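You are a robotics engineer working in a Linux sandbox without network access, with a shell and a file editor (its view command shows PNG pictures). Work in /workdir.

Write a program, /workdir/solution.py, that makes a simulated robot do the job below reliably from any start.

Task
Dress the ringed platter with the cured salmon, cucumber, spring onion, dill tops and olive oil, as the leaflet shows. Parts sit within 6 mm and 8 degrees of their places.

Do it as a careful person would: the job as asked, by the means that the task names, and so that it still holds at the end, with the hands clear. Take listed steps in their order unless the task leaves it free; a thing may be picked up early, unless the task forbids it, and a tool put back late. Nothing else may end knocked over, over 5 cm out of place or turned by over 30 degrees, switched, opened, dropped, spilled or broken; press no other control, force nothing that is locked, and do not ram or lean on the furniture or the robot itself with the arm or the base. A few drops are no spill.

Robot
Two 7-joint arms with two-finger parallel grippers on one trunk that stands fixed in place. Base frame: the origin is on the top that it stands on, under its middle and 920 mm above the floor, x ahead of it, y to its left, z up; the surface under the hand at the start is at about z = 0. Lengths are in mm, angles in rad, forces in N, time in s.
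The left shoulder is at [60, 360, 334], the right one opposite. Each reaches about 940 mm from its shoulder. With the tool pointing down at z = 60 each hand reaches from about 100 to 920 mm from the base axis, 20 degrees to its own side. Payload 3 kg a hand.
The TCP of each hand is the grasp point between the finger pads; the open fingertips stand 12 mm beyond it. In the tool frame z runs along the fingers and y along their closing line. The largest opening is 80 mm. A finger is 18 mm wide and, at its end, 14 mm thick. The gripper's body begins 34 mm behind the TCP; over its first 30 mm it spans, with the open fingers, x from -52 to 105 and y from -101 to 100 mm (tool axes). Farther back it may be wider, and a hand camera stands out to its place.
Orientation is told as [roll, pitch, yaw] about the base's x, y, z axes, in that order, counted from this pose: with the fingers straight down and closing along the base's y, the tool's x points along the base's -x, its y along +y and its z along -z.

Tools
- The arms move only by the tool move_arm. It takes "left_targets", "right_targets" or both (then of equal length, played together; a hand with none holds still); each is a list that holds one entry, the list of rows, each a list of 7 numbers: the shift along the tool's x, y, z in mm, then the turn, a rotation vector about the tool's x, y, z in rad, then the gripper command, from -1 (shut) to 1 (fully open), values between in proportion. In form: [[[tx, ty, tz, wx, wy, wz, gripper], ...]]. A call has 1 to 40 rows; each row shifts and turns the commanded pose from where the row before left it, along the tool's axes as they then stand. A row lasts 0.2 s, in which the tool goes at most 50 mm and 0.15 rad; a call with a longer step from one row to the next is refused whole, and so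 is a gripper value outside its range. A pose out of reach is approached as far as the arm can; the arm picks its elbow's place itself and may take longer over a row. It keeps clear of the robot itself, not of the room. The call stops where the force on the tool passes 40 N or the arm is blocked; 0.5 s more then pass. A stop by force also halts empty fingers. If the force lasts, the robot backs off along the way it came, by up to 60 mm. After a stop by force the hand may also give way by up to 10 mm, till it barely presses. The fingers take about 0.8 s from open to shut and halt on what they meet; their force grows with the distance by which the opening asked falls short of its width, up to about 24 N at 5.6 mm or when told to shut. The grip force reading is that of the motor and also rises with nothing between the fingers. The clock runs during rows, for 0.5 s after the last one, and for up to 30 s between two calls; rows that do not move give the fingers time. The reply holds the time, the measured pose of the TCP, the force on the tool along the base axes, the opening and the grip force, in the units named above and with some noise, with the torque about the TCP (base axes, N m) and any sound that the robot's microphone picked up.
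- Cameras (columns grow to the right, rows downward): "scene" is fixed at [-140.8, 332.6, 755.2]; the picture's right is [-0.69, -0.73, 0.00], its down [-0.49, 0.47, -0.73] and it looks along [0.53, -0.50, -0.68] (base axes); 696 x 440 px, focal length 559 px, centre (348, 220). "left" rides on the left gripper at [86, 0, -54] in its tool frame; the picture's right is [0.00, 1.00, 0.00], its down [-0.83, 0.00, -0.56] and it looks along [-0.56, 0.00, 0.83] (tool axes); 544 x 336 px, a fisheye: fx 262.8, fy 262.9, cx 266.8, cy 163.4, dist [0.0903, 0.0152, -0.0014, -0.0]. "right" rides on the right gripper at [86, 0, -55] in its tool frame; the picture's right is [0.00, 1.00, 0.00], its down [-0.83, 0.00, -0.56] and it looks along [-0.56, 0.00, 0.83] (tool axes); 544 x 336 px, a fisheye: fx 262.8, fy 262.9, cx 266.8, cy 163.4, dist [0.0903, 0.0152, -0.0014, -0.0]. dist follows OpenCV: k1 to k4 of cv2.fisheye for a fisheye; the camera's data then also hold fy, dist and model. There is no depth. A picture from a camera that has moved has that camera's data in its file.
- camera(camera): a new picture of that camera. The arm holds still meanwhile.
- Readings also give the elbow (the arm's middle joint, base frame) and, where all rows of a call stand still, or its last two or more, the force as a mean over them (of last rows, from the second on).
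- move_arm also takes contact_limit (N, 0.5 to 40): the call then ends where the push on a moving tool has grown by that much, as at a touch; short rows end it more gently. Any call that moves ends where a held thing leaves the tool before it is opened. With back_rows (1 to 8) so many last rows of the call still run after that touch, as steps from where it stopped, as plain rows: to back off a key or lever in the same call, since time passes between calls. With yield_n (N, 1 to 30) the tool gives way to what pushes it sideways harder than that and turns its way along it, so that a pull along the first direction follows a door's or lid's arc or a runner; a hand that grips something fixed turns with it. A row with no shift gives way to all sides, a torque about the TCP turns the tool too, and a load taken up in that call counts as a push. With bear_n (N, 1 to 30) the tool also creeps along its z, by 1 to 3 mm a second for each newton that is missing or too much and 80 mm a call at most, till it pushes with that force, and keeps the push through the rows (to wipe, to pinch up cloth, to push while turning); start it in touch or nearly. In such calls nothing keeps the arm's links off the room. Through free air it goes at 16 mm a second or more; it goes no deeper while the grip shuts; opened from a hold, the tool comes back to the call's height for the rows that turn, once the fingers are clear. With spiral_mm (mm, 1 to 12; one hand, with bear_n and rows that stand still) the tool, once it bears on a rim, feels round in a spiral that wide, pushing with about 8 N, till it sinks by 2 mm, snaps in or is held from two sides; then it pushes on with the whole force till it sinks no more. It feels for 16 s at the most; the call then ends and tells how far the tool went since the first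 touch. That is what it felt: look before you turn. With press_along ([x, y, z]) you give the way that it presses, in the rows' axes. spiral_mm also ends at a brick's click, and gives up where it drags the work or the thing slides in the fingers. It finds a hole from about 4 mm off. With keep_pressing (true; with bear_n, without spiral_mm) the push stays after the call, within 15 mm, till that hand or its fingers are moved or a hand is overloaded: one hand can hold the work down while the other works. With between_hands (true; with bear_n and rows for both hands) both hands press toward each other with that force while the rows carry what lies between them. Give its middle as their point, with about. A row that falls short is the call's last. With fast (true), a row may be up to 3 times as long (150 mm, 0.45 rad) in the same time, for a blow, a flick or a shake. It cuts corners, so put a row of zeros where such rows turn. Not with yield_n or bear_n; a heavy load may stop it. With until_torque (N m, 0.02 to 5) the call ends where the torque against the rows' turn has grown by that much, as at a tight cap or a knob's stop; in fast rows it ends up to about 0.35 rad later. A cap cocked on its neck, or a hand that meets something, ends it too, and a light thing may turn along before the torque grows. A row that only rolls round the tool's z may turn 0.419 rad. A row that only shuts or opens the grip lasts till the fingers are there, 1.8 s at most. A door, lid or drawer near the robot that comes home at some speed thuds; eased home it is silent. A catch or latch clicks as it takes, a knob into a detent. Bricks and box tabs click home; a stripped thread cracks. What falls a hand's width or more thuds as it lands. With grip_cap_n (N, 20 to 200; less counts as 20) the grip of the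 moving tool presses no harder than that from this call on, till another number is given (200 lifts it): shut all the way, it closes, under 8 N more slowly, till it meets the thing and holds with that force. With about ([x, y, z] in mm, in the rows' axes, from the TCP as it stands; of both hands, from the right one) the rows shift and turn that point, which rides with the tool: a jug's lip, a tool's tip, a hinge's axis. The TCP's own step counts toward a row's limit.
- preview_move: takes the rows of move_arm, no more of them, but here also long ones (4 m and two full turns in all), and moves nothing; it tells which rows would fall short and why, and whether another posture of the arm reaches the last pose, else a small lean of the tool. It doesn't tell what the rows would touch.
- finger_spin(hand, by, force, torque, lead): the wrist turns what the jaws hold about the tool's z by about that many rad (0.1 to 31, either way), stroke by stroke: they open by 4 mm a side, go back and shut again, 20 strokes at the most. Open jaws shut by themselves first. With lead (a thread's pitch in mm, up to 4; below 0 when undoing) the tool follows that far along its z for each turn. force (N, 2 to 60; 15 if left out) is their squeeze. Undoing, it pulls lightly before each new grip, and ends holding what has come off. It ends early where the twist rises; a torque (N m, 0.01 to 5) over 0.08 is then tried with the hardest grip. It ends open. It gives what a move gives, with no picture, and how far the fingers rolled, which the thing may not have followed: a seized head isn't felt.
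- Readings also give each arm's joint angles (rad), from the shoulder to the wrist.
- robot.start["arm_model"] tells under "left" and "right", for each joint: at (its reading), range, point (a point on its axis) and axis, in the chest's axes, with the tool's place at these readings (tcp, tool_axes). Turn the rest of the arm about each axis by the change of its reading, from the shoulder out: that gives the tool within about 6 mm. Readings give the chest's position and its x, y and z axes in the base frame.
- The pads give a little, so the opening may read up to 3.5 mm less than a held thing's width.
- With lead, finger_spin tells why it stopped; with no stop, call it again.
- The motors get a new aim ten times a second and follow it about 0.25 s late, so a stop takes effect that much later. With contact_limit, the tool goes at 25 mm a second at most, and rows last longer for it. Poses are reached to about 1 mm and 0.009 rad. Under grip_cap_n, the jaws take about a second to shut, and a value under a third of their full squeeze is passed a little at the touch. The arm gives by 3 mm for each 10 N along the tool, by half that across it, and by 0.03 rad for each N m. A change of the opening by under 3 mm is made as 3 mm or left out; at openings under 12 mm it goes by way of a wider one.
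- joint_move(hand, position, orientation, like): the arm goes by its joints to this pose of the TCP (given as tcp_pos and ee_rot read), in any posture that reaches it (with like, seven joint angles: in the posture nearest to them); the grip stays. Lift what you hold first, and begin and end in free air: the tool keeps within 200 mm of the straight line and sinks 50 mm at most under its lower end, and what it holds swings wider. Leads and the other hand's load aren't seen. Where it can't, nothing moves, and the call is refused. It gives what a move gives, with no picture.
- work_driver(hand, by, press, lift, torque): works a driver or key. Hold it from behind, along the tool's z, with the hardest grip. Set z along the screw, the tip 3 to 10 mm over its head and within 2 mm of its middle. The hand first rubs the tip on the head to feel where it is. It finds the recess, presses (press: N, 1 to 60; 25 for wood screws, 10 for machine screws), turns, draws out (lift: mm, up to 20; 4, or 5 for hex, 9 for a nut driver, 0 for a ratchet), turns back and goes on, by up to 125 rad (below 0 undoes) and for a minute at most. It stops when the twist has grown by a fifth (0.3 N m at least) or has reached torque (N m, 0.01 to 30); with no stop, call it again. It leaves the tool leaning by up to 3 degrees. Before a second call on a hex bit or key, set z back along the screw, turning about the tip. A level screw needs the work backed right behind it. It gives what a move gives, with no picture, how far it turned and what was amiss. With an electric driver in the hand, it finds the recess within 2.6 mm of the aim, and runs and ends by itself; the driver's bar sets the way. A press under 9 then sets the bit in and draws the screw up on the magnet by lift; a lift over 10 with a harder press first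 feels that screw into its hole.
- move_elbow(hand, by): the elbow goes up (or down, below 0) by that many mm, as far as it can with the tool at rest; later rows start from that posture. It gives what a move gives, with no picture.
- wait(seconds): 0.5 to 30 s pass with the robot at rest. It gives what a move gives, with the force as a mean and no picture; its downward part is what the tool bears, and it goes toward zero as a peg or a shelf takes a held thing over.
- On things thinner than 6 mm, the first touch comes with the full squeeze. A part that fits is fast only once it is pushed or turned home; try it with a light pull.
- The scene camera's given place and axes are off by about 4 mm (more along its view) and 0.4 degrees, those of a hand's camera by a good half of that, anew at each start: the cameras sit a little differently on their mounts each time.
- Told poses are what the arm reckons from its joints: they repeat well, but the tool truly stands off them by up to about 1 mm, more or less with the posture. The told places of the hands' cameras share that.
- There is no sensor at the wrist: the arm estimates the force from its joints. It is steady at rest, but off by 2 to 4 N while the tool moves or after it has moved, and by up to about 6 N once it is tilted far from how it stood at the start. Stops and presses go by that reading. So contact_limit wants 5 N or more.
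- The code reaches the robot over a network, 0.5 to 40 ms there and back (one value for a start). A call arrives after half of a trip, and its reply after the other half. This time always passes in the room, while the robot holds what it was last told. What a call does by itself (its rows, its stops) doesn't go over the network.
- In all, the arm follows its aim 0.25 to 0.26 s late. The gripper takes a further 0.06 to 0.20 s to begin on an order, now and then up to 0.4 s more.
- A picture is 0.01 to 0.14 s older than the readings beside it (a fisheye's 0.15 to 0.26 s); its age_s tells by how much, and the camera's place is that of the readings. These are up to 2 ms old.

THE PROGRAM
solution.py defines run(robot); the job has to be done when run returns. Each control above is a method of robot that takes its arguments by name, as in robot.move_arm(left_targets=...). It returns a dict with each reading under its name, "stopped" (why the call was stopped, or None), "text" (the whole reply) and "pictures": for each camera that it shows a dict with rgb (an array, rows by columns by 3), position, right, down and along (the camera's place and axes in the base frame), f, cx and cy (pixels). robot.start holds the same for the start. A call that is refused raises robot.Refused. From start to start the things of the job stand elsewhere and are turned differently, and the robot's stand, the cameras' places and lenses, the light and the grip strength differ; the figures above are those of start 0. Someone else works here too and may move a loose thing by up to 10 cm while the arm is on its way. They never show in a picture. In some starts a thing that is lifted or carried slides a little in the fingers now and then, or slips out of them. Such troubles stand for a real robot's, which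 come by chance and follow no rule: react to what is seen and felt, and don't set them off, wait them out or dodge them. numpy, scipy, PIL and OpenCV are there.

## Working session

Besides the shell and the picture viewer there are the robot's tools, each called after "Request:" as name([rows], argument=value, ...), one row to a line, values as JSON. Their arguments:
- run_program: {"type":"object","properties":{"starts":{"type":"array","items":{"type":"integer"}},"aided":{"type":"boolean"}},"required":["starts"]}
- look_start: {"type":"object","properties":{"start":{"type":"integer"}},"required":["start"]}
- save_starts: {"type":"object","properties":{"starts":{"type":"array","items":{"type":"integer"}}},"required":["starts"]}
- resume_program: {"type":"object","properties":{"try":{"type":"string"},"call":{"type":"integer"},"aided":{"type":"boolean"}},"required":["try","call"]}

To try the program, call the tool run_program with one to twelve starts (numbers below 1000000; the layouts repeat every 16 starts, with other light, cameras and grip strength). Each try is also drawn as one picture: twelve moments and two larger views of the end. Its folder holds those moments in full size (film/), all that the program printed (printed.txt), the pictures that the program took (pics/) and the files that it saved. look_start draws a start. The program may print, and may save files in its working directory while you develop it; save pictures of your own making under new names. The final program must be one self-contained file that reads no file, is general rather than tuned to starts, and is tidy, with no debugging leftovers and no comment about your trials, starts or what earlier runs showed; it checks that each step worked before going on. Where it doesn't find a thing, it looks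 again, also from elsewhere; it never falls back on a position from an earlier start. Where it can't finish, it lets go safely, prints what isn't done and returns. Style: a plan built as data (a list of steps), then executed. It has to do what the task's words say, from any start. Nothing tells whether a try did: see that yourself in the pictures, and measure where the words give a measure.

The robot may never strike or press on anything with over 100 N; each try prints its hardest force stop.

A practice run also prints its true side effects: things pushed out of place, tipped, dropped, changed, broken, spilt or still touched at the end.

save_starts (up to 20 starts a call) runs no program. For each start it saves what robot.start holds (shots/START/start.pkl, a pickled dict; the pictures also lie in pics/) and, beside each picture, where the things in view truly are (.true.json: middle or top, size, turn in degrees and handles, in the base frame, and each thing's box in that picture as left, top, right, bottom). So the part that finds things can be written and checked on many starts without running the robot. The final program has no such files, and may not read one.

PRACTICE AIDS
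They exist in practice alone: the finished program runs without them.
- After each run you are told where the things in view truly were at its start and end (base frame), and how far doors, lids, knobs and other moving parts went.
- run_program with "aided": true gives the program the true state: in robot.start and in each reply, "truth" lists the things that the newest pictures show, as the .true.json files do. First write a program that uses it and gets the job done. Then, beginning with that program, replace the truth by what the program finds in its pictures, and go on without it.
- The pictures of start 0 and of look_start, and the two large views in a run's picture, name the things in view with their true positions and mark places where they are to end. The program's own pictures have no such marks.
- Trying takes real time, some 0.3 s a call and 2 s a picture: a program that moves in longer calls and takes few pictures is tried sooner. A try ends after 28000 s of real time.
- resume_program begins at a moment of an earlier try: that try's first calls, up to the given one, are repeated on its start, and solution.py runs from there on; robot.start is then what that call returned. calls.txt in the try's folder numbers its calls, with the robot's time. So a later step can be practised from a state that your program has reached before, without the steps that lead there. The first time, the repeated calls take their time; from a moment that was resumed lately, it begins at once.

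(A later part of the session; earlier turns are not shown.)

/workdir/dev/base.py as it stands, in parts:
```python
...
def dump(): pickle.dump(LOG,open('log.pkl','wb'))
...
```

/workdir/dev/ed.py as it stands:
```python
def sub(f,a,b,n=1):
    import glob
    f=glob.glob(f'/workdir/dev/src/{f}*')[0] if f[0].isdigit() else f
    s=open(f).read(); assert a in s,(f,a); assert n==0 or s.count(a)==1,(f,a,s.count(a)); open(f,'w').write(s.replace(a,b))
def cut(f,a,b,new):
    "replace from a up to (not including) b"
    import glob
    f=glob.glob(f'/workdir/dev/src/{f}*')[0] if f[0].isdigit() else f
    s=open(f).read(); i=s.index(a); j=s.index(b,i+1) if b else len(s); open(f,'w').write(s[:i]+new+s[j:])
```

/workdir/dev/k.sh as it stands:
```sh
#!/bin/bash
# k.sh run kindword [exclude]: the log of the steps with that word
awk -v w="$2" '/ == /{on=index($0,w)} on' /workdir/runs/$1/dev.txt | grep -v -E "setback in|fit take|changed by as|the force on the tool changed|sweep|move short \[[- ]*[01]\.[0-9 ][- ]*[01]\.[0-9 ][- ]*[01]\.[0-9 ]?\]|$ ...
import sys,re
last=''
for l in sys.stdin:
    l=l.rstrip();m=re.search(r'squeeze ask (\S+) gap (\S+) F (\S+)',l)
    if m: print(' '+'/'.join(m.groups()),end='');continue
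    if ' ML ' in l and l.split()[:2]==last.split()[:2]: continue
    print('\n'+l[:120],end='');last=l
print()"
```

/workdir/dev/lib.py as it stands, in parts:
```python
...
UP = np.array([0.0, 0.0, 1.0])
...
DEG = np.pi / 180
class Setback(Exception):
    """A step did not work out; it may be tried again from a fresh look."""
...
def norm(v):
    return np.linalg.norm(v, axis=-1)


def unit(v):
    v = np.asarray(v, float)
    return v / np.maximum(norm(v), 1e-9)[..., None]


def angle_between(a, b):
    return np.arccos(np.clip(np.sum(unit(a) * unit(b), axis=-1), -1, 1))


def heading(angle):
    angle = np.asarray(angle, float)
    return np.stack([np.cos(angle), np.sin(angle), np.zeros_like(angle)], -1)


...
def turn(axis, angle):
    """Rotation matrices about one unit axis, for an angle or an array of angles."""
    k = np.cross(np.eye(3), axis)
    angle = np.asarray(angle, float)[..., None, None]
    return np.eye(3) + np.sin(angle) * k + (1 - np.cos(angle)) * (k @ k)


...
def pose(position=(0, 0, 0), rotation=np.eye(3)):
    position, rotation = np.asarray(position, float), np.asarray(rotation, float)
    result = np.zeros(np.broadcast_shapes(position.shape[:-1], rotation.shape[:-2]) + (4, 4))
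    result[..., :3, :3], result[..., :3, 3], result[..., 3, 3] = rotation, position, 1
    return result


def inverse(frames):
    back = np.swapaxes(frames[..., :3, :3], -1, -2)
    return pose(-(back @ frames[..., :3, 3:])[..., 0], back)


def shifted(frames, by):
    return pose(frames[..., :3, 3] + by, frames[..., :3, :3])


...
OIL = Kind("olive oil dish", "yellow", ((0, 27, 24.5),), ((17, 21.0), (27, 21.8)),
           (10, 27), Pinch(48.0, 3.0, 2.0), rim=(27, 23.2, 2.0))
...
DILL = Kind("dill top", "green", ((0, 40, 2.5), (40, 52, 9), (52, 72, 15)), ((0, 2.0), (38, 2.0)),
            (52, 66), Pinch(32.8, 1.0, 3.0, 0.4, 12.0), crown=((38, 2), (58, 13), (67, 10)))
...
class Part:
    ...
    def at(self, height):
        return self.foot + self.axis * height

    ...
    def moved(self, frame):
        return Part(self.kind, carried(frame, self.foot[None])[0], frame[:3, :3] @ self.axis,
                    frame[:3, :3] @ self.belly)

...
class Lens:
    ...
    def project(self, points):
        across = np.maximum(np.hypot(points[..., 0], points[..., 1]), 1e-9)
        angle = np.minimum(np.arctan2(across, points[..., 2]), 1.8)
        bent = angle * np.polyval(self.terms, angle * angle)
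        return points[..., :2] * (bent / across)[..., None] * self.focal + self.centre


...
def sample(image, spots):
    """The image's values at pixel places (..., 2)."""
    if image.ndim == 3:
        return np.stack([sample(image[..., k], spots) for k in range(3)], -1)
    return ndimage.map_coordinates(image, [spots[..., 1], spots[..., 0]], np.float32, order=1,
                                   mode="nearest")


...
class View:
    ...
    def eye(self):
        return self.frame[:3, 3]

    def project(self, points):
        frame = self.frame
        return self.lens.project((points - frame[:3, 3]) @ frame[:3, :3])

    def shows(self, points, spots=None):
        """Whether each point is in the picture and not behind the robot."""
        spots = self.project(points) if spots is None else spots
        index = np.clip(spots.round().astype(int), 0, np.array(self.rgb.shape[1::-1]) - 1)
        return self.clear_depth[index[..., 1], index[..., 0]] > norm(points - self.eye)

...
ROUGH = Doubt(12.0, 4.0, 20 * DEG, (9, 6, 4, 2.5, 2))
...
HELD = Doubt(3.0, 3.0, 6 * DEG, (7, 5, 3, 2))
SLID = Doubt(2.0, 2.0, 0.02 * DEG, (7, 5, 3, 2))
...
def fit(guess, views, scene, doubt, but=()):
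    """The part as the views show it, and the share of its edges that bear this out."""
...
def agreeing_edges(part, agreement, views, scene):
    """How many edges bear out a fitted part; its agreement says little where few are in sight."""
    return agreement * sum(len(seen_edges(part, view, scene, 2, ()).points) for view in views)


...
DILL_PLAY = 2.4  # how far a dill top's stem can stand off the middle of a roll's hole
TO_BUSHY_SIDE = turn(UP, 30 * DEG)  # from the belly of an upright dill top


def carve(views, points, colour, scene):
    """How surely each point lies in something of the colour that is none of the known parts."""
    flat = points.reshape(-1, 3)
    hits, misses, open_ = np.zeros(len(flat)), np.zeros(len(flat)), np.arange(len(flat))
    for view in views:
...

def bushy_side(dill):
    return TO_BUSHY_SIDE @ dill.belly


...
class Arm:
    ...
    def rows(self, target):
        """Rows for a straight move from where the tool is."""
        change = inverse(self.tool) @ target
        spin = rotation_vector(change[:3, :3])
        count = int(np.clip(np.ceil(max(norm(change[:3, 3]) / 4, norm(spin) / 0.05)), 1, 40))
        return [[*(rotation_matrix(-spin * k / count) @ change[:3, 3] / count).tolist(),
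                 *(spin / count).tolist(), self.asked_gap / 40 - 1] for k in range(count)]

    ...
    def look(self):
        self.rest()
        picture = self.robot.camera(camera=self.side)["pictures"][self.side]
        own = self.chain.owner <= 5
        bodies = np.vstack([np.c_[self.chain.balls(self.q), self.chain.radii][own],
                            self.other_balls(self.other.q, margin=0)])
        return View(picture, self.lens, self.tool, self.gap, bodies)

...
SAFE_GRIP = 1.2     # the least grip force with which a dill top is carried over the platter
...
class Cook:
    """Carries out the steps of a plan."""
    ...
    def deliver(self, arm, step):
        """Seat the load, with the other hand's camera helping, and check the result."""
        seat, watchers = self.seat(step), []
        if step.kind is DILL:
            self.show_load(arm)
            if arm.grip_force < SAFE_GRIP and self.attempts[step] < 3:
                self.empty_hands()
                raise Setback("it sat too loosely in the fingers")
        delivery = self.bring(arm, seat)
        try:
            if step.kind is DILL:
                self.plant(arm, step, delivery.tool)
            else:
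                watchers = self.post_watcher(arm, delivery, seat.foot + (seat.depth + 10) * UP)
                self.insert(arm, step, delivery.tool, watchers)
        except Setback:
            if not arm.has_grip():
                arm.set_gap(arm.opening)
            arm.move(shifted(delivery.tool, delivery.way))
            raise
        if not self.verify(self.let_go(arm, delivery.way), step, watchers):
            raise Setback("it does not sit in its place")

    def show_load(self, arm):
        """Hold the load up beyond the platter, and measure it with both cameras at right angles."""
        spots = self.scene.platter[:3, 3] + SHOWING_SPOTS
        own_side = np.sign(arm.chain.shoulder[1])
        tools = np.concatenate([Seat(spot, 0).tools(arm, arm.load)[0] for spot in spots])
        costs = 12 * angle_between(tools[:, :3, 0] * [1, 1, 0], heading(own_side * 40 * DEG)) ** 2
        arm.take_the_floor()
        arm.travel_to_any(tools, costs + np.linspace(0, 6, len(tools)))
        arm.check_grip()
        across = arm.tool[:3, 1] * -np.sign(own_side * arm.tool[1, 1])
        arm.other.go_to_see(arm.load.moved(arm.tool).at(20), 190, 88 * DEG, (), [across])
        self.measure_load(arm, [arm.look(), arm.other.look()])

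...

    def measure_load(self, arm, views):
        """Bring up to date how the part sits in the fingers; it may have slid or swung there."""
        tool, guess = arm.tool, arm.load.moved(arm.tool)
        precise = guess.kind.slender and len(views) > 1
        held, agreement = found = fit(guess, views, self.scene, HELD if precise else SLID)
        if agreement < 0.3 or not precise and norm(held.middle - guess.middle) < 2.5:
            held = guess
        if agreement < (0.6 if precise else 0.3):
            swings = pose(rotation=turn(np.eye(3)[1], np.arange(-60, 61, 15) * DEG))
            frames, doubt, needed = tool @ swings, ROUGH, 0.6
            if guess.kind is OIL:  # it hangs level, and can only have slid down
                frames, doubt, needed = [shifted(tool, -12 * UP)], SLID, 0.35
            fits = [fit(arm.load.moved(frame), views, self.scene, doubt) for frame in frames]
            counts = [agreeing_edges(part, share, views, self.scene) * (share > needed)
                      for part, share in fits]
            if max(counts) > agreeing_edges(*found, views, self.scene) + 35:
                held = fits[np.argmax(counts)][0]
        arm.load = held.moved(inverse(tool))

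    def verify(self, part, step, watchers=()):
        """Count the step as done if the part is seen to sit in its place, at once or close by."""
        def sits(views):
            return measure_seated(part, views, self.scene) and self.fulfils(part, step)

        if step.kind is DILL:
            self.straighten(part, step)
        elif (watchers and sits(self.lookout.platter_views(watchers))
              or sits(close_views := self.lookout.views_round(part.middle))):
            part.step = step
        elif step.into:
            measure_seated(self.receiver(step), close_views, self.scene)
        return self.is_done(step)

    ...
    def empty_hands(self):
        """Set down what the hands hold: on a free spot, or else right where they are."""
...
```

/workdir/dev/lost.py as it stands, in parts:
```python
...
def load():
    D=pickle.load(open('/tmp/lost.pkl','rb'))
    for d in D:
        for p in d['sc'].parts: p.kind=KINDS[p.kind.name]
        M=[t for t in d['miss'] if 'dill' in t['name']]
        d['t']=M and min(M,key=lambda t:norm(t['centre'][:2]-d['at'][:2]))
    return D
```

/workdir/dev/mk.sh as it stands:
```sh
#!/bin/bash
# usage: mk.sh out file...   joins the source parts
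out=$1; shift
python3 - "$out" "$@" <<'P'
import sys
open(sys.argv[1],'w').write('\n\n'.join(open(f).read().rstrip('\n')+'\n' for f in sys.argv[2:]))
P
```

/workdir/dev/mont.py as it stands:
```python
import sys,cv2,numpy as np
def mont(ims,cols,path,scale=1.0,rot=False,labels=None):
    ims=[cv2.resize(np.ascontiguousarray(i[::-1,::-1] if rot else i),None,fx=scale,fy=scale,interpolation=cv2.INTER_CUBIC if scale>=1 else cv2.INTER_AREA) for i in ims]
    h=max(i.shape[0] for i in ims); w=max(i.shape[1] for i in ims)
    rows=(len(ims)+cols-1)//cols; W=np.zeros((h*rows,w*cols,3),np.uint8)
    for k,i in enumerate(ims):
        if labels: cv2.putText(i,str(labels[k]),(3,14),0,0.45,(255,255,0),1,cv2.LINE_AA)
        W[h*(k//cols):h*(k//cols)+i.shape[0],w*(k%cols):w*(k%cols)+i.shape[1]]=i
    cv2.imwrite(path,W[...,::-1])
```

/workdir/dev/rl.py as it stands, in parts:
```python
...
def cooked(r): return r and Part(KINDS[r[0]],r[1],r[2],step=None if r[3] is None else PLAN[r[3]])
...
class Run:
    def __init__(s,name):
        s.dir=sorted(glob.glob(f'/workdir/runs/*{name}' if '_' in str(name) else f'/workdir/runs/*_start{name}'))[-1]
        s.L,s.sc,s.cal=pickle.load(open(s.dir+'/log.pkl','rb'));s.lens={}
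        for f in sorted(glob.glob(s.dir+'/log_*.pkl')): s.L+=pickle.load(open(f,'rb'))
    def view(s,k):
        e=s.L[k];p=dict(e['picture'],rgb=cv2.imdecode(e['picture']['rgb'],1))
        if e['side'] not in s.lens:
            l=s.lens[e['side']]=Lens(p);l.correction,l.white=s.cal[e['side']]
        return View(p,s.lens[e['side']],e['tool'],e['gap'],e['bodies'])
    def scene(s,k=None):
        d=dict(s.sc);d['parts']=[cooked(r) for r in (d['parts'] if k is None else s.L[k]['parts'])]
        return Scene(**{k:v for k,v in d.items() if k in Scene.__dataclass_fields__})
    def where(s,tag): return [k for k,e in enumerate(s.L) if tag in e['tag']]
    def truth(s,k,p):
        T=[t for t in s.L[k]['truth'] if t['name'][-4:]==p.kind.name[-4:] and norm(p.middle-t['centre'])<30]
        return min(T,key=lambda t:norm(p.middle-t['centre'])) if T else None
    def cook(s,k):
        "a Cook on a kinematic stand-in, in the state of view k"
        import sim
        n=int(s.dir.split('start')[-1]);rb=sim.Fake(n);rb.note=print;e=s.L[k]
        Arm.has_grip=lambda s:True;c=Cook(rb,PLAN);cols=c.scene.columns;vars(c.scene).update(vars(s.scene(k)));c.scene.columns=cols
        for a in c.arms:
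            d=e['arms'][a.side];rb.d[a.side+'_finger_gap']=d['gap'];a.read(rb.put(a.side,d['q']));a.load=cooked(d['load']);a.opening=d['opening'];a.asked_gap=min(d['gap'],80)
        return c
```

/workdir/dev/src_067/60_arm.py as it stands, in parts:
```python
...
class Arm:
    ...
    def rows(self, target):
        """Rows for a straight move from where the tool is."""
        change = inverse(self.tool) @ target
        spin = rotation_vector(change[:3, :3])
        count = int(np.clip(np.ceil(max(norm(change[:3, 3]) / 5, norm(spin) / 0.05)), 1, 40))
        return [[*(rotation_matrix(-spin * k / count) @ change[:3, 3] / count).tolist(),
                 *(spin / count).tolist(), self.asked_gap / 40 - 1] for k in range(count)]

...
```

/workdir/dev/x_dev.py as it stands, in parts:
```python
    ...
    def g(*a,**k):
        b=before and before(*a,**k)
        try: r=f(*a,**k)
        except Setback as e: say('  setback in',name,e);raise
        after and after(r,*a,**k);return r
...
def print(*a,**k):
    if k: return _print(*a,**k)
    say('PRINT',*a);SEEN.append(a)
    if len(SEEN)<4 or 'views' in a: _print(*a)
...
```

```bash
cd /workdir/dev; export OMP_NUM_THREADS=1; cat > t114.py <<'E'
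"cache the heads as the show views see them"
from rl import *
from multiprocessing import Pool
from types import SimpleNamespace as NS
def one(d):
    out=[]
    try: r=Run(d.split('/')[-1])
    except Exception: return out
    L=r.L
    for k,e in enumerate(L[:-1]):
        a=e['arms'][e['side']]
        if 'show_load' in e['tag'][-2:] and 'has_grip' not in e['tag'] and a['load'] and L[k+1]['side']!=e['side'] and e['truth']:
            vs=[r.view(k),r.view(k+1)];arm=NS(tool=a['tool'],load=cooked(a['load']));Cook.measure_load(NS(scene=r.scene(k)),arm,vs)
            q=arm.load.moved(a['tool']);t=r.truth(k,q) or r.truth(k+1,q)
            if not t: continue
            y=unit(np.cross(q.axis,np.cross(a['tool'][:3,1],q.axis)));x=np.cross(y,q.axis)
            ims=[];cen=[]
            for v in vs:
                u=unit(np.cross(q.axis,v.eye-q.at(58)));g=np.mgrid[36:80:.25,-24:24.1:.25]
                P=q.foot+g[0][...,None]*q.axis+g[1][...,None]*u
                ims.append(dict(rgb=sample(v.rgb,v.project(P))*100/v.lens.white,shown=v.shows(P),u=np.array([u@x,u@y])))
            h=heading(t['yaw']*DEG)
            out.append(dict(run=d.split('/')[-1].replace('_start',''),k=k,ims=ims,yaw=np.degrees(np.arctan2(h@y,h@x)),gap=a['gap'],sy=arm.load.at(58)[1],T=t['tilt'],h=-arm.load.foot@arm.load.axis,ax=arm.load.axis))
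    return out
D=[d for d in sorted(glob.glob('/workdir/runs/*')) if d.split('/')[-1][:3]>='052']
with Pool(2) as P: R=sum(P.map(one,D),[])
pickle.dump(R,open('heads.pkl','wb'));Y=np.array([r['yaw'] for r in R]);m=np.median(Y);print(len(R),m)
N=[r for r in R if abs(r['yaw']-m)<20]
print(np.percentile([(r['gap'],r['sy'],r['ax'][1]/DEG) for r in N],[0,1,5,50,95,99,100],axis=0).T)
for r in sorted(R,key=lambda r:(r['yaw']-m+180)%360):
    if abs(r['yaw']-m)>=20: print(r['run'],r['k'],'spin %.0f gap %.1f sy %.1f ay %.0f h %.0f T%d'%((r['yaw']-m+180)%360-180,r['gap'],r['sy'],r['ax'][1]/DEG,r['h'],r['T']))
E
time python3 t114.py
```

```text
332 29.116465138471753
[[28.1 28.2 29.4 30.1 30.6 30.8 30.8]
 [-0.3 -0.1  0.3  1.   1.6  1.8  1.8]
 [-0.7 -0.3  0.2  1.2  4.6  8.4 10.2]]
057167 228 spin -177 gap 30.0 sy -0.8 ay -3 h 58 T4
068247 197 spin -175 gap 30.1 sy -1.1 ay -2 h 58 T2
059182 267 spin -166 gap 29.1 sy -1.3 ay -3 h 58 T4
059186 313 spin -127 gap 29.9 sy 1.6 ay 3 h 57 T3
067249 213 spin -124 gap 29.7 sy 0.3 ay 2 h 61 T1
059186 281 spin -123 gap 28.6 sy 2.1 ay 1 h 62 T1
059186 362 spin -112 gap 27.7 sy 2.3 ay 1 h 56 T2
059185 186 spin -64 gap 32.4 sy 2.5 ay 3 h 61 T3
059176 261 spin -57 gap 24.3 sy -0.6 ay 20 h 57 T22
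057153 177 spin -56 gap 25.6 sy -0.7 ay 20 h 61 T22
068233 199 spin -56 gap 24.8 sy -0.6 ay 21 h 60 T22
068249 202 spin -56 gap 26.2 sy -0.7 ay 22 h 61 T22
067249 186 spin -55 gap 25.2 sy 0.1 ay 20 h 58 T22
068209 190 spin -54 gap 24.0 sy -0.0 ay 0 h 61 T30
058169 240 spin -52 gap 24.0 sy -1.0 ay 29 h 61 T30
059187 283 spin -34 gap 23.8 sy -3.1 ay 7 h 56 T15
059186 297 spin 52 gap 29.0 sy -1.6 ay -2 h 58 T1
059186 329 spin 53 gap 28.4 sy -1.9 ay 1 h 56 T4
059186 345 spin 59 gap 28.1 sy -2.1 ay 2 h 57 T2
067251 294 spin 67 gap 26.9 sy -3.6 ay 1 h 59 T1
067251 322 spin 67 gap 27.3 sy -3.6 ay 2 h 59 T2
059179 307 spin 68 gap 26.6 sy -2.7 ay 2 h 58 T2
059177 240 spin 68 gap 26.2 sy -2.8 ay 3 h 58 T3
059185 202 spin 85 gap 22.4 sy -5.0 ay -12 h 55 T16
059185 324 spin 136 gap 24.2 sy -4.1 ay -17 h 56 T15
059185 332 spin 139 gap 24.2 sy -0.9 ay -14 h 56 T6
059187 300 spin 148 gap 24.1 sy -0.6 ay -11 h 56 T11
067251 237 spin 149 gap 23.4 sy 0.1 ay -20 h 56 T4
058183 198 spin 149 gap 25.5 sy 0.5 ay -5 h 57 T6
067251 231 spin 150 gap 24.1 sy -0.4 ay -21 h 63 T22
059185 291 spin 150 gap 25.4 sy 0.7 ay -4 h 57 T7
059186 261 spin 152 gap 24.5 sy 0.4 ay -13 h 59 T13
059186 209 spin 152 gap 23.9 sy 0.8 ay -21 h 58 T21
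059179 245 spin 152 gap 27.0 sy -2.2 ay -7 h 57 T10
059185 232 spin 154 gap 26.7 sy -0.9 ay -10 h 68 T11
059175 322 spin 156 gap 28.5 sy -0.8 ay -0 h 61 T1
059187 331 spin 156 gap 28.2 sy -1.3 ay -2 h 61 T2
059185 275 spin 156 gap 28.3 sy -1.3 ay -3 h 65 T3
067249 278 spin 156 gap 28.3 sy -2.3 ay -1 h 63 T2
059175 296 spin 156 gap 28.5 sy -0.9 ay -1 h 61 T1
059187 267 spin 156 gap 28.2 sy -1.4 ay -2 h 61 T3
059185 385 spin 156 gap 28.5 sy -0.8 ay -2 h 62 T2
059186 410 spin 163 gap 29.5 sy -1.2 ay 7 h 57 T9
059186 404 spin 164 gap 29.0 sy -0.4 ay 0 h 58 T1
059175 190 spin 165 gap 29.8 sy -0.7 ay -4 h 57 T6
059180 188 spin 165 gap 30.1 sy -1.4 ay -1 h 56 T2
059181 213 spin 166 gap 29.8 sy -1.1 ay -0 h 58 T1
059181 181 spin 166 gap 29.6 sy -1.4 ay -3 h 57 T3
059178 213 spin 167 gap 29.4 sy -2.3 ay -3 h 57 T3
059186 426 spin 168 gap 30.1 sy -0.9 ay -1 h 58 T2
059176 235 spin 169 gap 30.0 sy -0.3 ay -0 h 58 T2
059187 193 spin 171 gap 29.9 sy -0.4 ay -1 h 58 T2
059179 181 spin 172 gap 30.0 sy -1.2 ay -2 h 58 T4
059176 199 spin 173 gap 29.6 sy -1.2 ay -3 h 57 T3
059182 187 spin 174 gap 29.7 sy -0.9 ay -0 h 58 T1
059179 213 spin 174 gap 30.0 sy -2.0 ay -3 h 58 T3
059182 219 spin 175 gap 29.4 sy -0.8 ay -1 h 58 T2
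059180 240 spin 175 gap 30.4 sy -2.0 ay -5 h 57 T4
059184 226 spin 178 gap 30.0 sy -1.7 ay -2 h 57 T2
059184 231 spin 178 gap 29.8 sy -0.4 ay -10 h 58 T12
059182 251 spin 179 gap 29.7 sy -0.9 ay -0 h 56 T1
real	0m26.570s
user	0m41.387s
sys	0m3.091s
```

```bash
cd /workdir/dev; export OMP_NUM_THREADS=1; cat > t115.py <<'E'
from rl import *
R=pickle.load(open('heads.pkl','rb'));Y=np.array([r['yaw'] for r in R]);sp=np.abs(Y-29)>=20
ims=[];labs=[]
for want in (0,0,0,0,-56,-124,55,67,156,175):
    r=min((r for r in R if r['run']+str(r['k']) not in labs and not any(l.startswith(r['run']) for l in labs)),key=lambda r:abs((r['yaw']-29-want+180)%360-180))
    for i in r['ims']:
        im=np.clip(i['rgb']*2.4,0,255)*np.where(i['shown'],1,.6)[...,None];im=cv2.resize(im[::-1].astype(np.uint8),(260,237));im[::6,130]=(255,0,255);ims.append(im);labs.append(r['run']+' %d'%want)
mont(ims[::2][:5]+ims[1::2][:5]+ims[::2][5:]+ims[1::2][5:],5,'../v/a.png',labels=labs[::2][:5]+labs[1::2][:5]+labs[::2][5:]+labs[1::2][5:])
print(np.mean([r['ims'][1]['shown'][60:130,40:150].mean() for r in R]),np.percentile([np.abs(r['ims'][1]['u']) for r in R],[5,50,95],axis=0))
E
python3 t115.py
```

```text
0.24298936003755278 [[0.9 0.5]
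 [0.9 0.5]
 [0.9 0.5]]
```

View /workdir/v/a.png

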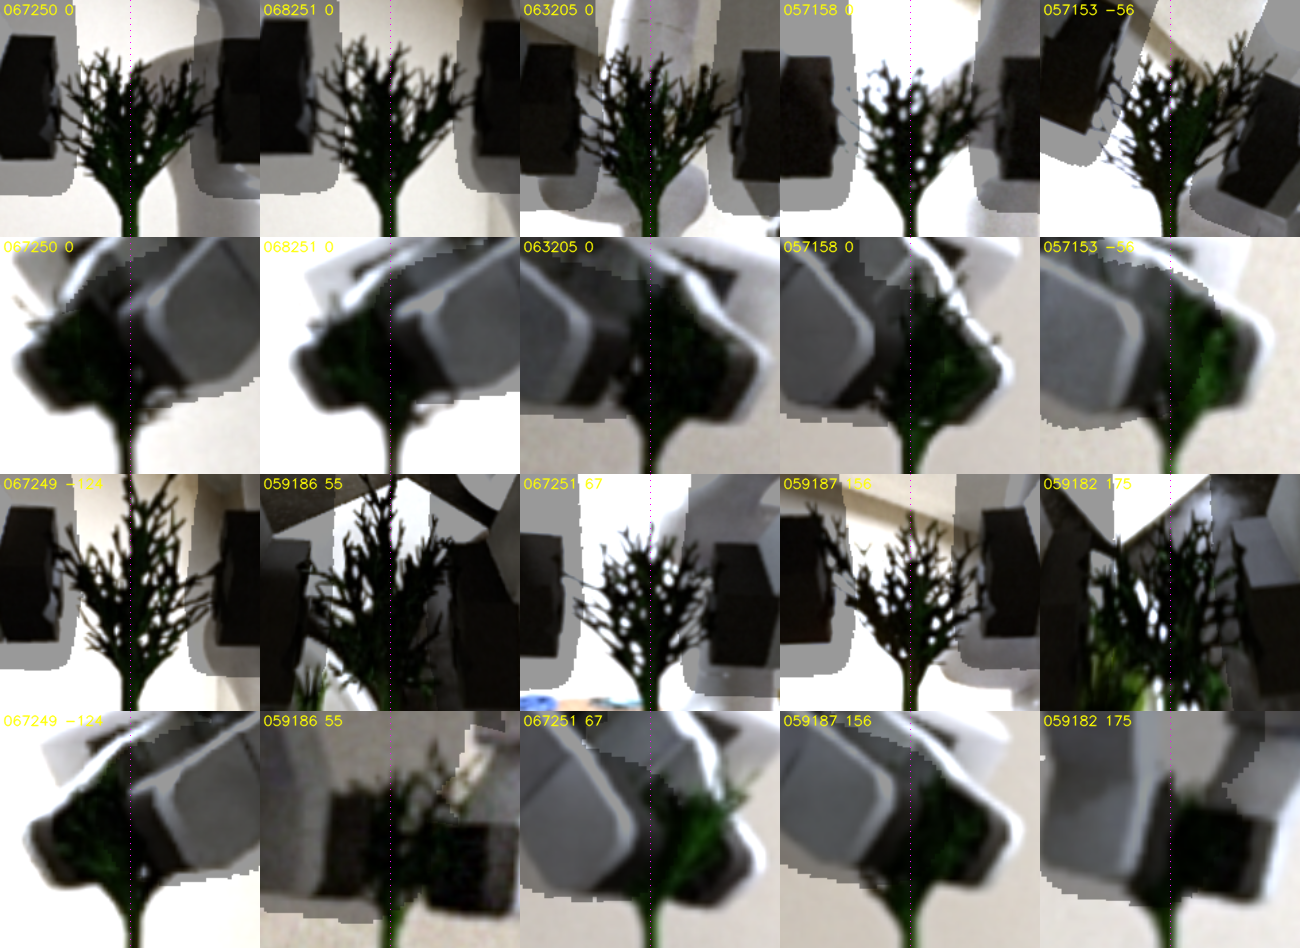

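```bash
cd /workdir/dev; export OMP_NUM_THREADS=1; cat > t116.py <<'E'
from rl import *
R=pickle.load(open('heads.pkl','rb'));Y=np.array([r['yaw'] for r in R])-30
X=np.array([(r['gap'],r['sy'],r['ax'][1]/DEG) for r in R])
H=np.array([(29.8, 0.9, 2, 0), (29.9, -1.1, -2, 175), (28.0, 2.4, 1, -120), (25.0, -0.5, 18, -55), (27.0, -3.0, 2, 65), (24.5, 0.0, -14, 150), (28.3, -1.2, -2, 155)])
g=H[norm((H[:,:3]-X[:,None])/(1,.5,6)).argmin(1),3];e=np.abs((g-Y+180)%360-180)
print(len(R),(e>30).sum(),'before',(np.abs((Y+180)%360-180)>30).sum())
for i in np.flatnonzero(e>30): print(R[i]['run'],Y[i].round(),g[i],X[i])
E
python3 t116.py; ./k.sh 068_start209 "dill top on ring [" >/dev/null; ./k.sh 068_start209 "dill top on ring" "measure_seated|fit grip" | sed -E 's/( [0-9.]+\/[0-9.]+\/0\.[0-6])+//g' | cut -c1-130 | awk '/ring 3/{s=1} /ring 5/{s=0} !s' | head -70; sed -n '/^class Seat/,/^class Stopover/p' src/70_grasp.py
```

```text
332 19 before 61
057167 0.0 -120.0 [28.1  1.5  1.7]
059179 -209.0 65.0 [27.  -2.2 -7.5]
059182 -167.0 155.0 [29.1 -1.3 -3.4]
059185 -65.0 0.0 [32.4  2.5  2.7]
059185 135.0 65.0 [ 24.2  -4.1 -16.6]
059186 51.0 155.0 [29.  -1.6 -1.6]
059186 -128.0 0.0 [29.9  1.6  2.9]
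059186 52.0 155.0 [28.4 -1.9  1.5]
059186 58.0 155.0 [28.1 -2.1  1.6]
059187 -35.0 65.0 [23.8 -3.1  7.1]
065206 -0.0 -120.0 [28.9  1.8  2.9]
067247 -1.0 -120.0 [28.2  1.8  1.8]
067249 -125.0 0.0 [29.7  0.3  2.3]
067249 -205.0 65.0 [28.3 -2.3 -1.1]
067251 1.0 175.0 [30.1 -0.2  7.4]
068209 -55.0 150.0 [24. -0.  0.]
068249 -1.0 175.0 [30.1 -0.3  2.3]
068249 -1.0 175.0 [30.4 -0.2  2.7]
068251 -1.0 175.0 [30.1 -0.1  0.1]

v163 == the dill top on ring 1
v169 inspect top [511.6 -204.9 10.3] t78 | err [-0.4 -1.9 4.3] T78
v169 plan left Seat cost 3.8 lean 24 axis -54 h 58 off 4 w 32.8 30.7/31.0/1.0 30.3/30.8/1.7 29.9/30.6/2.7
v170 STOP joint_move ft hand): the held thing left the tool; the commanded pose is no
v171 GONE top [500.4 -119.6 186.1] t0 has_grip
v171 P ring 1: it has slipped out of the fingers
v172 GONE top [500.4 -119.7 186.1] t0 has_grip
v175 after s T0
v179 search [500.4 -119.7 186.1] 16 top [520.7 -171.7 29.1] t136
v179 == the dill top on ring 1
v185 inspect top [520.3 -171.4 28.9] t138 | err [1.3 2.6 -0.1] T137
v185 plan right StopoverFalse cost 9.1 lean 24 axis -114 h 28 off 6 w 4.0
v186 STOP move_arm row 1 (right hand): the force on the tool passed its limit at 40 3.1/3.4/3.6
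v186 release right side -30 gap 3.2 stem y 0.1 belly 174 spin []
v189 inspect top [481.1 -386.4 10. ] t79 | err [-1.9 -3.4 1. ] T78
v189 plan left Seat cost 2.8 lean 31 axis -48 h 61 off 4 w 32.8 24.5/24.6/0.7 24.0/24.2/1.5 23.6/24.0/2.7
v192 ML [-0.6 2.5 0.1] 4 deg a0.13 top [499.3 -117.8 186. ] t4 | err [11.3 -6.8 -5. ] T30
v195 lowered d T30
v196 lowered d T30
v196 before d T30
v196 release left side -31 gap 24.0 stem y -0.0 belly -179 spin 155
v199 after s T0
v199 P ring 1: it does not sit in its place
v199 == the dill top on ring 1
v208 GONE top [416.6 -120.1 52.3] t1 inspect
v208 inspect None None
v211 inspect top [387.4 -83. 46.6] t134 | err [-2.6 -2. 1.6] T134
v211 plan right StopoverFalse cost 10.8 lean 32 axis -102 h 36 off 9 w 4.0
v212 move short [0.4 0.1 4.7] F 0.0
v212 P ring 1: the fingers met something on their way to the dill top
v212 == the dill top on ring 1
v218 inspect top [393.7 140.4 9.7] t79 | err [0.7 1.4 3.7] T78
v218 plan right Seat cost 3.2 lean 37 axis -42 h 61 off 4 w 32.8 30.7/30.0/4.8
v221 ML [-1.7 0.8 1. ] 2 deg a0.94 top [498.6 -119.2 186.9] t2 | err [1.6 -3.2 0.9] T2
v224 lowered d T0
v225 lowered d T0
v225 before d T1
v225 release right side -1 gap 29.8 stem y 1.1 belly -178 spin -149
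v228 after d T4
v244 == the dill top on ring 5
v250 inspect top [386. -86.1 44.3] t160 | err [3. 0.9 -1.7] T152
v250 P ring 5: no hand can take the dill top where it is
v250 == the dill top on ring 5
v256 inspect top [382.7 -87.2 45.6] t155 | err [-0.3 -0.2 -0.4] T152
v256 plan left StopoverFalse cost 13.0 lean 41 axis -114 h 4 off 9 w 4.0 3.4/3.6/2.0
v257 release left side 0 gap 3.6 stem y -0.1 belly -180 spin []
v260 inspect top [242.1 64.9 17.6] t77 | err [0.1 1.9 2.6] T77
v260 plan left Seat cost 3.6 lean 23 axis -54 h 61 off 4 w 32.8 28.4/28.8/1.8 28.0/28.4/2.1 27.6/28.4/2.7
v261 STOP joint_move ft hand): the held thing left the tool; the commanded pose is no
v262 GONE top [475. -89.7 147.3] t6 has_grip
v263 GONE top [500.1 -60. 195.3] t0 has_grip
v263 P ring 5: it has slipped out of the fingers
v264 GONE top [500.1 -60. 195.4] t0 has_grip
v267 after s T0
v271 search [500.1 -60. 195.4] 16 top [517. -71. 9.7] t79
v271 == the dill top on ring 5
v277 inspect top [517.2 -71. 9.5] t78 | err [-0.8 -2. 3.5] T78
v277 plan right StopoverFalse cost 6.5 lean 8 axis 86 h 58 off 2 w 34.8 30.4/30.6/1.8 30.0/30.4/1.8 29.6/30.4/2.5
v278 release right side -91 gap 30.2 stem y 0.0 belly 1 spin []
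v281 inspect top [240.1 67. 17.1] t78 | err [1.1 -1. 3.1] T78
v281 plan left Seat cost 2.9 lean 36 axis -42 h 58 off 4 w 32.8 30.1/30.6/1.9 29.7/30.4/1.7 29.3/30.4/2.8
v284 ML [0.6 0. -0.9] 2 deg a0.78 top [500.5 -119.6 184.9] t1 | err [2.5 1.4 0.9] T1
v287 lowered d T0
v288 lowered d T0
v288 before d T1
v288 release left side -11 gap 30.2 stem y 0.9 belly -178 spin -149
v291 after d T2
v294 PRINT 294 views 2285 s
class Seat:
    """A goal: the part stands upright with its foot at a point, so deep in what receives it."""
    foot: np.ndarray
    depth: float
    facing: np.ndarray = None  # where its belly should be
    cost = 0.0

    def tools(self, arm, load, count=36):
        """Tool poses that bring the load there, and the cost of each.

        Those are cheap in which the two hands' cameras can look at it across each other.
        """
        upright = swing(DOWNWARD @ load.axis, UP) @ DOWNWARD
        rotations = turn(UP, np.arange(count) * 2 * np.pi / count) @ upright
        tools = pose(self.foot - rotations @ load.foot, rotations)
        watched_from = unit((arm.other.chain.shoulder - self.foot) * [1, 1, 0])
        crossing = np.abs(rotations[:, :, 1] @ watched_from)
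        in_the_way = ramp(-rotations[:, :, 2] @ watched_from, 0.1, 0.6)
        costs = lean_costs(tools) + 1.5 * ramp(crossing, 0.85, 0.3) + 3 * in_the_way
        if self.facing is not None:
            costs += 8 * ramp(rotations @ load.belly @ self.facing, 0.75, -1)
        return tools, costs


@dataclass
class Stopover:
```

```bash
cd /workdir/dev; export OMP_NUM_THREADS=1; cat > e.py <<'E'
from ed import *
sub('60','norm(change[:3, 3]) / 4,','norm(change[:3, 3]) / 5,')
cut('85','    def measure_load(','    def verify(','''    def measure_load(self, arm, views):
        """Bring up to date how the part sits in the fingers, and tell whether it was seen there.

        It may have slid, swung between the pads, or slewed toward one of them.
        """
        tool, guess = arm.tool, arm.load.moved(arm.tool)
        precise = guess.kind.slender and len(views) > 1
        held, agreement = found = fit(guess, views, self.scene, HELD if precise else SLID)
        if agreement < 0.3 or not precise and norm(held.middle - guess.middle) < 2.5:
            held = guess
        if agreement < (0.6 if precise else 0.3):
            closing = np.eye(3)[1]
            slews = np.array([-25, 0, 25] if guess.kind is DILL else [0]) * DEG
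            turns = (turn(closing, np.arange(-60, 61, 15) * DEG)[:, None]
                     @ turn(unit(np.cross(closing, arm.load.axis)), slews)).reshape(-1, 3, 3)
            frames, doubt, needed = tool @ pose(rotation=turns), ROUGH, 0.6
            if guess.kind is OIL:  # it hangs level, and can only have slid down
                frames, doubt, needed = [shifted(tool, -12 * UP)], SLID, 0.35
            fits = [fit(arm.load.moved(frame), views, self.scene, doubt) for frame in frames]
            counts = [agreeing_edges(part, share, views, self.scene) * (share > needed)
                      for part, share in fits]
            if max(counts) > agreeing_edges(*found, views, self.scene) + 35:
                held, agreement = fits[np.argmax(counts)]
        arm.load = held.moved(inverse(tool))
        return agreement > 0.45

''')
sub('85','''            self.show_load(arm)
            if arm.grip_force < SAFE_GRIP and self.attempts[step] < 3:
                self.empty_hands()
                raise Setback("it sat too loosely in the fingers")
''','''            if not self.show_load(arm) or arm.grip_force < SAFE_GRIP and self.attempts[step] < 3:
                self.empty_hands()
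                raise Setback("it did not sit well in the fingers")
            arm.load.belly = belly_in_hand(arm.load, arm.gap)
''')
sub('85','        self.measure_load(arm, [arm.look(), arm.other.look()])','        return self.measure_load(arm, [arm.look(), arm.other.look()])')
sub('54','''# from the belly of an upright dill top
''','''# from the belly of an upright dill top
# The pads find only a few holds on a dill top's head. Each is known by the opening, by how far the
# stem lies off its middle and by the degrees of its slew; it tells the bearing of the belly.
DILL_HOLDS = {(30.0, 0.9, 1): None, (30.0, -1.0, -2): None, (28.3, 1.8, 2): None,
              (25.0, -0.5, 20): -55, (26.8, -3.3, 2): 65, (24.5, 0.0, -14): 150,
              (28.0, -1.5, -3): 155}
''')
sub('54','def bushy_side(','''def belly_in_hand(load, gap):
    """The way to a held dill top's belly, which has not always lain underneath."""
    felt = np.array([gap, load.at(58)[1], load.axis[1] / DEG])
    bearing = DILL_HOLDS[min(DILL_HOLDS, key=lambda hold: norm((felt - hold) / (1, 0.5, 6)))]
    if bearing is None:
        return load.belly
    return turn(load.axis, bearing * DEG) @ unit(np.cross(np.eye(3)[1], load.axis))


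def bushy_side(''')
sub('54','it tells the bearing of the belly.','narrow ones tell where the belly is.')
E
python3 e.py; ./mk.sh lib.py src/*.py; grep -n "def turn" -A8 src/10_geom.py; grep -n "belly" src/52_fit.py; cat > t117.py <<'E'
from rl import *
from multiprocessing import Pool
from types import SimpleNamespace as NS
def one(d):
    out=[]
    try: r=Run(d.split('/')[-1])
    except Exception: return out
    L=r.L
    for k,e in enumerate(L[:-1]):
        a=e['arms'][e['side']]
        if 'show_load' in e['tag'][-2:] and 'has_grip' not in e['tag'] and a['load'] and L[k+1]['side']!=e['side']:
            vs=[r.view(k),r.view(k+1)];arm=NS(tool=a['tool'],load=cooked(a['load']));arm.load.belly=unit(np.cross([0,1,0],arm.load.axis))
            ok=Cook.measure_load(NS(scene=r.scene(k)),arm,vs);b=arm.load.belly;arm.load.belly=belly_in_hand(arm.load,a['gap'])
            q=arm.load.moved(a['tool']);t=r.truth(k,q) or r.truth(k+1,q)
            out.append((d.split('/')[-1],k,ok,a['gap'],round(q.tilt/DEG),t and t['tilt'],round(angle_between(heading(t['yaw']*DEG),bushy_side(q)*[1,1,0])/DEG) if t else -round(angle_between(b,arm.load.belly)/DEG)))
    return out
D=[d for d in sorted(glob.glob('/workdir/runs/*')) if d.split('/')[-1][:3]>='052']
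with Pool(2) as P: R=sum(P.map(one,D),[])
print(len(R))
for r in R:
    if (not r[2] or abs(r[6])>30 or r[5] is not None and abs(r[5]-r[4])>2) and not r[0].startswith('059'): print(*r)
E
time python3 t117.py
```

```text
32:def turn(axis, angle):
33-    """Rotation matrices about one unit axis, for an angle or an array of angles."""
34-    k = np.cross(np.eye(3), axis)
35-    angle = np.asarray(angle, float)[..., None, None]
36-    return np.eye(3) + np.sin(angle) * k + (1 - np.cos(angle)) * (k @ k)
37-
38-
39-def swing(a, b):
40-    """The least rotation that takes direction a to direction b."""
405
057_start167 228 True 30.0 4 4 178
066_start233 177 True 24.1 29 None -56
067_start249 213 True 29.7 4 1 125
067_start255 187 True 30.4 3 0 1
068_start247 197 True 30.1 3 2 176
068_start249 234 True 30.1 5 1 1
068_start249 243 True 30.4 4 1 1
real	0m28.686s
user	0m49.497s
sys	0m1.660s
```

```bash
cd /workdir/dev; export OMP_NUM_THREADS=1; ./mk.sh ../solution.py src/*.py x_dev.py; awk 'length>100{print FILENAME": "FNR}' src/*.py; timeout 500 python3 sim.py 25 2>&1 | tail -4; for f in ../runs/0[56]*/dev.txt; do awk -v f=$(echo $f | cut -d/ -f3) '/ == /{on=index($0,"salmon");step=$NF} on&&/STOP move_arm row 1 .*left the tool/{s=1;next} s&&/squeeze/{print f,step,$5,$7,$9} {s=0}' $f; done | grep -v "^05[0-4]" | tr '\n' ';'; grep "inspect" ../runs/067_start255/dev.txt | grep roll | cut -c1-70
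```

```text
             ~~~~~~~~~~~~^^^^^^^^^^^^^^^^^^^^^^^^^^^^^^^^^^^^^^^^^^^^^^^^^^^^^^^^^^^^^^^^^^^^^^^
    raise value
AttributeError: 'V' object has no attribute 'shows'
055_start142 3 27.7 27.7 1.0;055_start144 3 29.0 27.8 4.1;055_start144 3 27.7 26.5 1.9;055_start144 5 27.7 27.5 1.1;055_start144 5 27.3 26.2 2.3;055_start147 3 24.8 24.8 2.1;055_start147 5 27.7 27.5 1.5;055_start149 5 27.1 27.1 1.4;055_start151 1 27.1 27.2 1.4;057_start152 1 27.3 27.3 1.0;057_start156 1 27.3 23.4 1.0;057_start157 5 27.2 27.1 1.3;057_start157 5 26.9 26.4 0.5;057_start160 3 27.2 22.9 11.4;057_start167 3 25.9 21.4 12.2;057_start167 5 26.9 26.9 1.1;058_start168 5 27.3 26.2 2.7;058_start171 3 27.3 26.2 2.9;058_start172 1 27.7 27.5 1.3;058_start183 5 27.7 27.8 1.2;058_start183 5 26.7 26.5 0.8;059_start178 3 26.9 24.1 0.5;059_start178 5 26.5 22.4 12.7;059_start181 1 27.7 27.5 0.8;059_start186 1 24.4 24.5 1.9;060_start189 1 27.7 27.5 1.0;060_start189 3 27.2 27.0 0.6;060_start189 5 27.2 27.4 0.9;060_start198 3 27.0 26.3 1.9;060_start200 3 27.3 27.2 1.3;060_start200 5 27.7 27.6 0.7;061_start205 1 27.7 26.2 2.6;061_start213 3 27.3 27.4 0.8;061_start216 5 27.7 27.6 1.0;061_start218 1 27.2 27.2 1.2;062_start205 1 27.2 26.9 0.2;062_start205 1 26.7 25.9 2.7;062_start205 5 27.7 27.6 1.0;062_start207 1 26.9 22.4 14.4;062_start213 5 26.2 26.0 1.1;064_start221 1 27.3 27.3 1.3;064_start223 3 27.3 27.3 1.0;064_start223 3 27.0 25.5 2.9;064_start225 5 27.2 27.3 0.6;064_start225 5 26.7 25.8 2.8;064_start226 1 27.7 27.4 1.6;064_start227 5 27.7 26.3 2.6;064_start228 3 26.7 26.7 0.9;064_start230 1 27.2 27.2 1.3;064_start230 1 26.9 26.2 2.6;064_start230 5 27.3 26.4 2.7;065_start203 3 27.3 27.3 1.5;065_start205 1 26.9 25.5 2.3;066_start232 5 27.7 27.7 0.8;066_start232 5 27.3 26.4 2.6;066_start235 3 27.3 27.4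 1.6;066_start237 1 27.2 27.1 1.0;066_start237 5 27.7 27.4 0.6;066_start237 5 27.2 25.7 2.8;067_start249 1 25.5 25.5 0.9;067_start250 3 27.2 27.0 1.0;067_start250 3 26.9 26.6 0.0;067_start252 3 26.4 22.2 12.3;067_start253 5 26.0 21.4 12.0;067_start253 5 25.6 25.4 0.9;067_start254 3 27.3 26.2 2.2;067_start255 3 27.7 27.6 0.5;068_start228 1 27.3 27.3 1.4;068_start230 3 27.7 27.6 1.5;068_start246 1 27.7 27.6 1.9;   570 v95 inspect roll [ 488.2 -282.    15. ] t0 | err [-0.8  1.  -0.
   640 v105 inspect roll [ 442.7 -300.6   15. ] t0 | err [-1.3 -0.6 -0
   702 v115 inspect roll [ 259.6 -343.7   23. ] t0 | err [-0.4 -0.7  0
```

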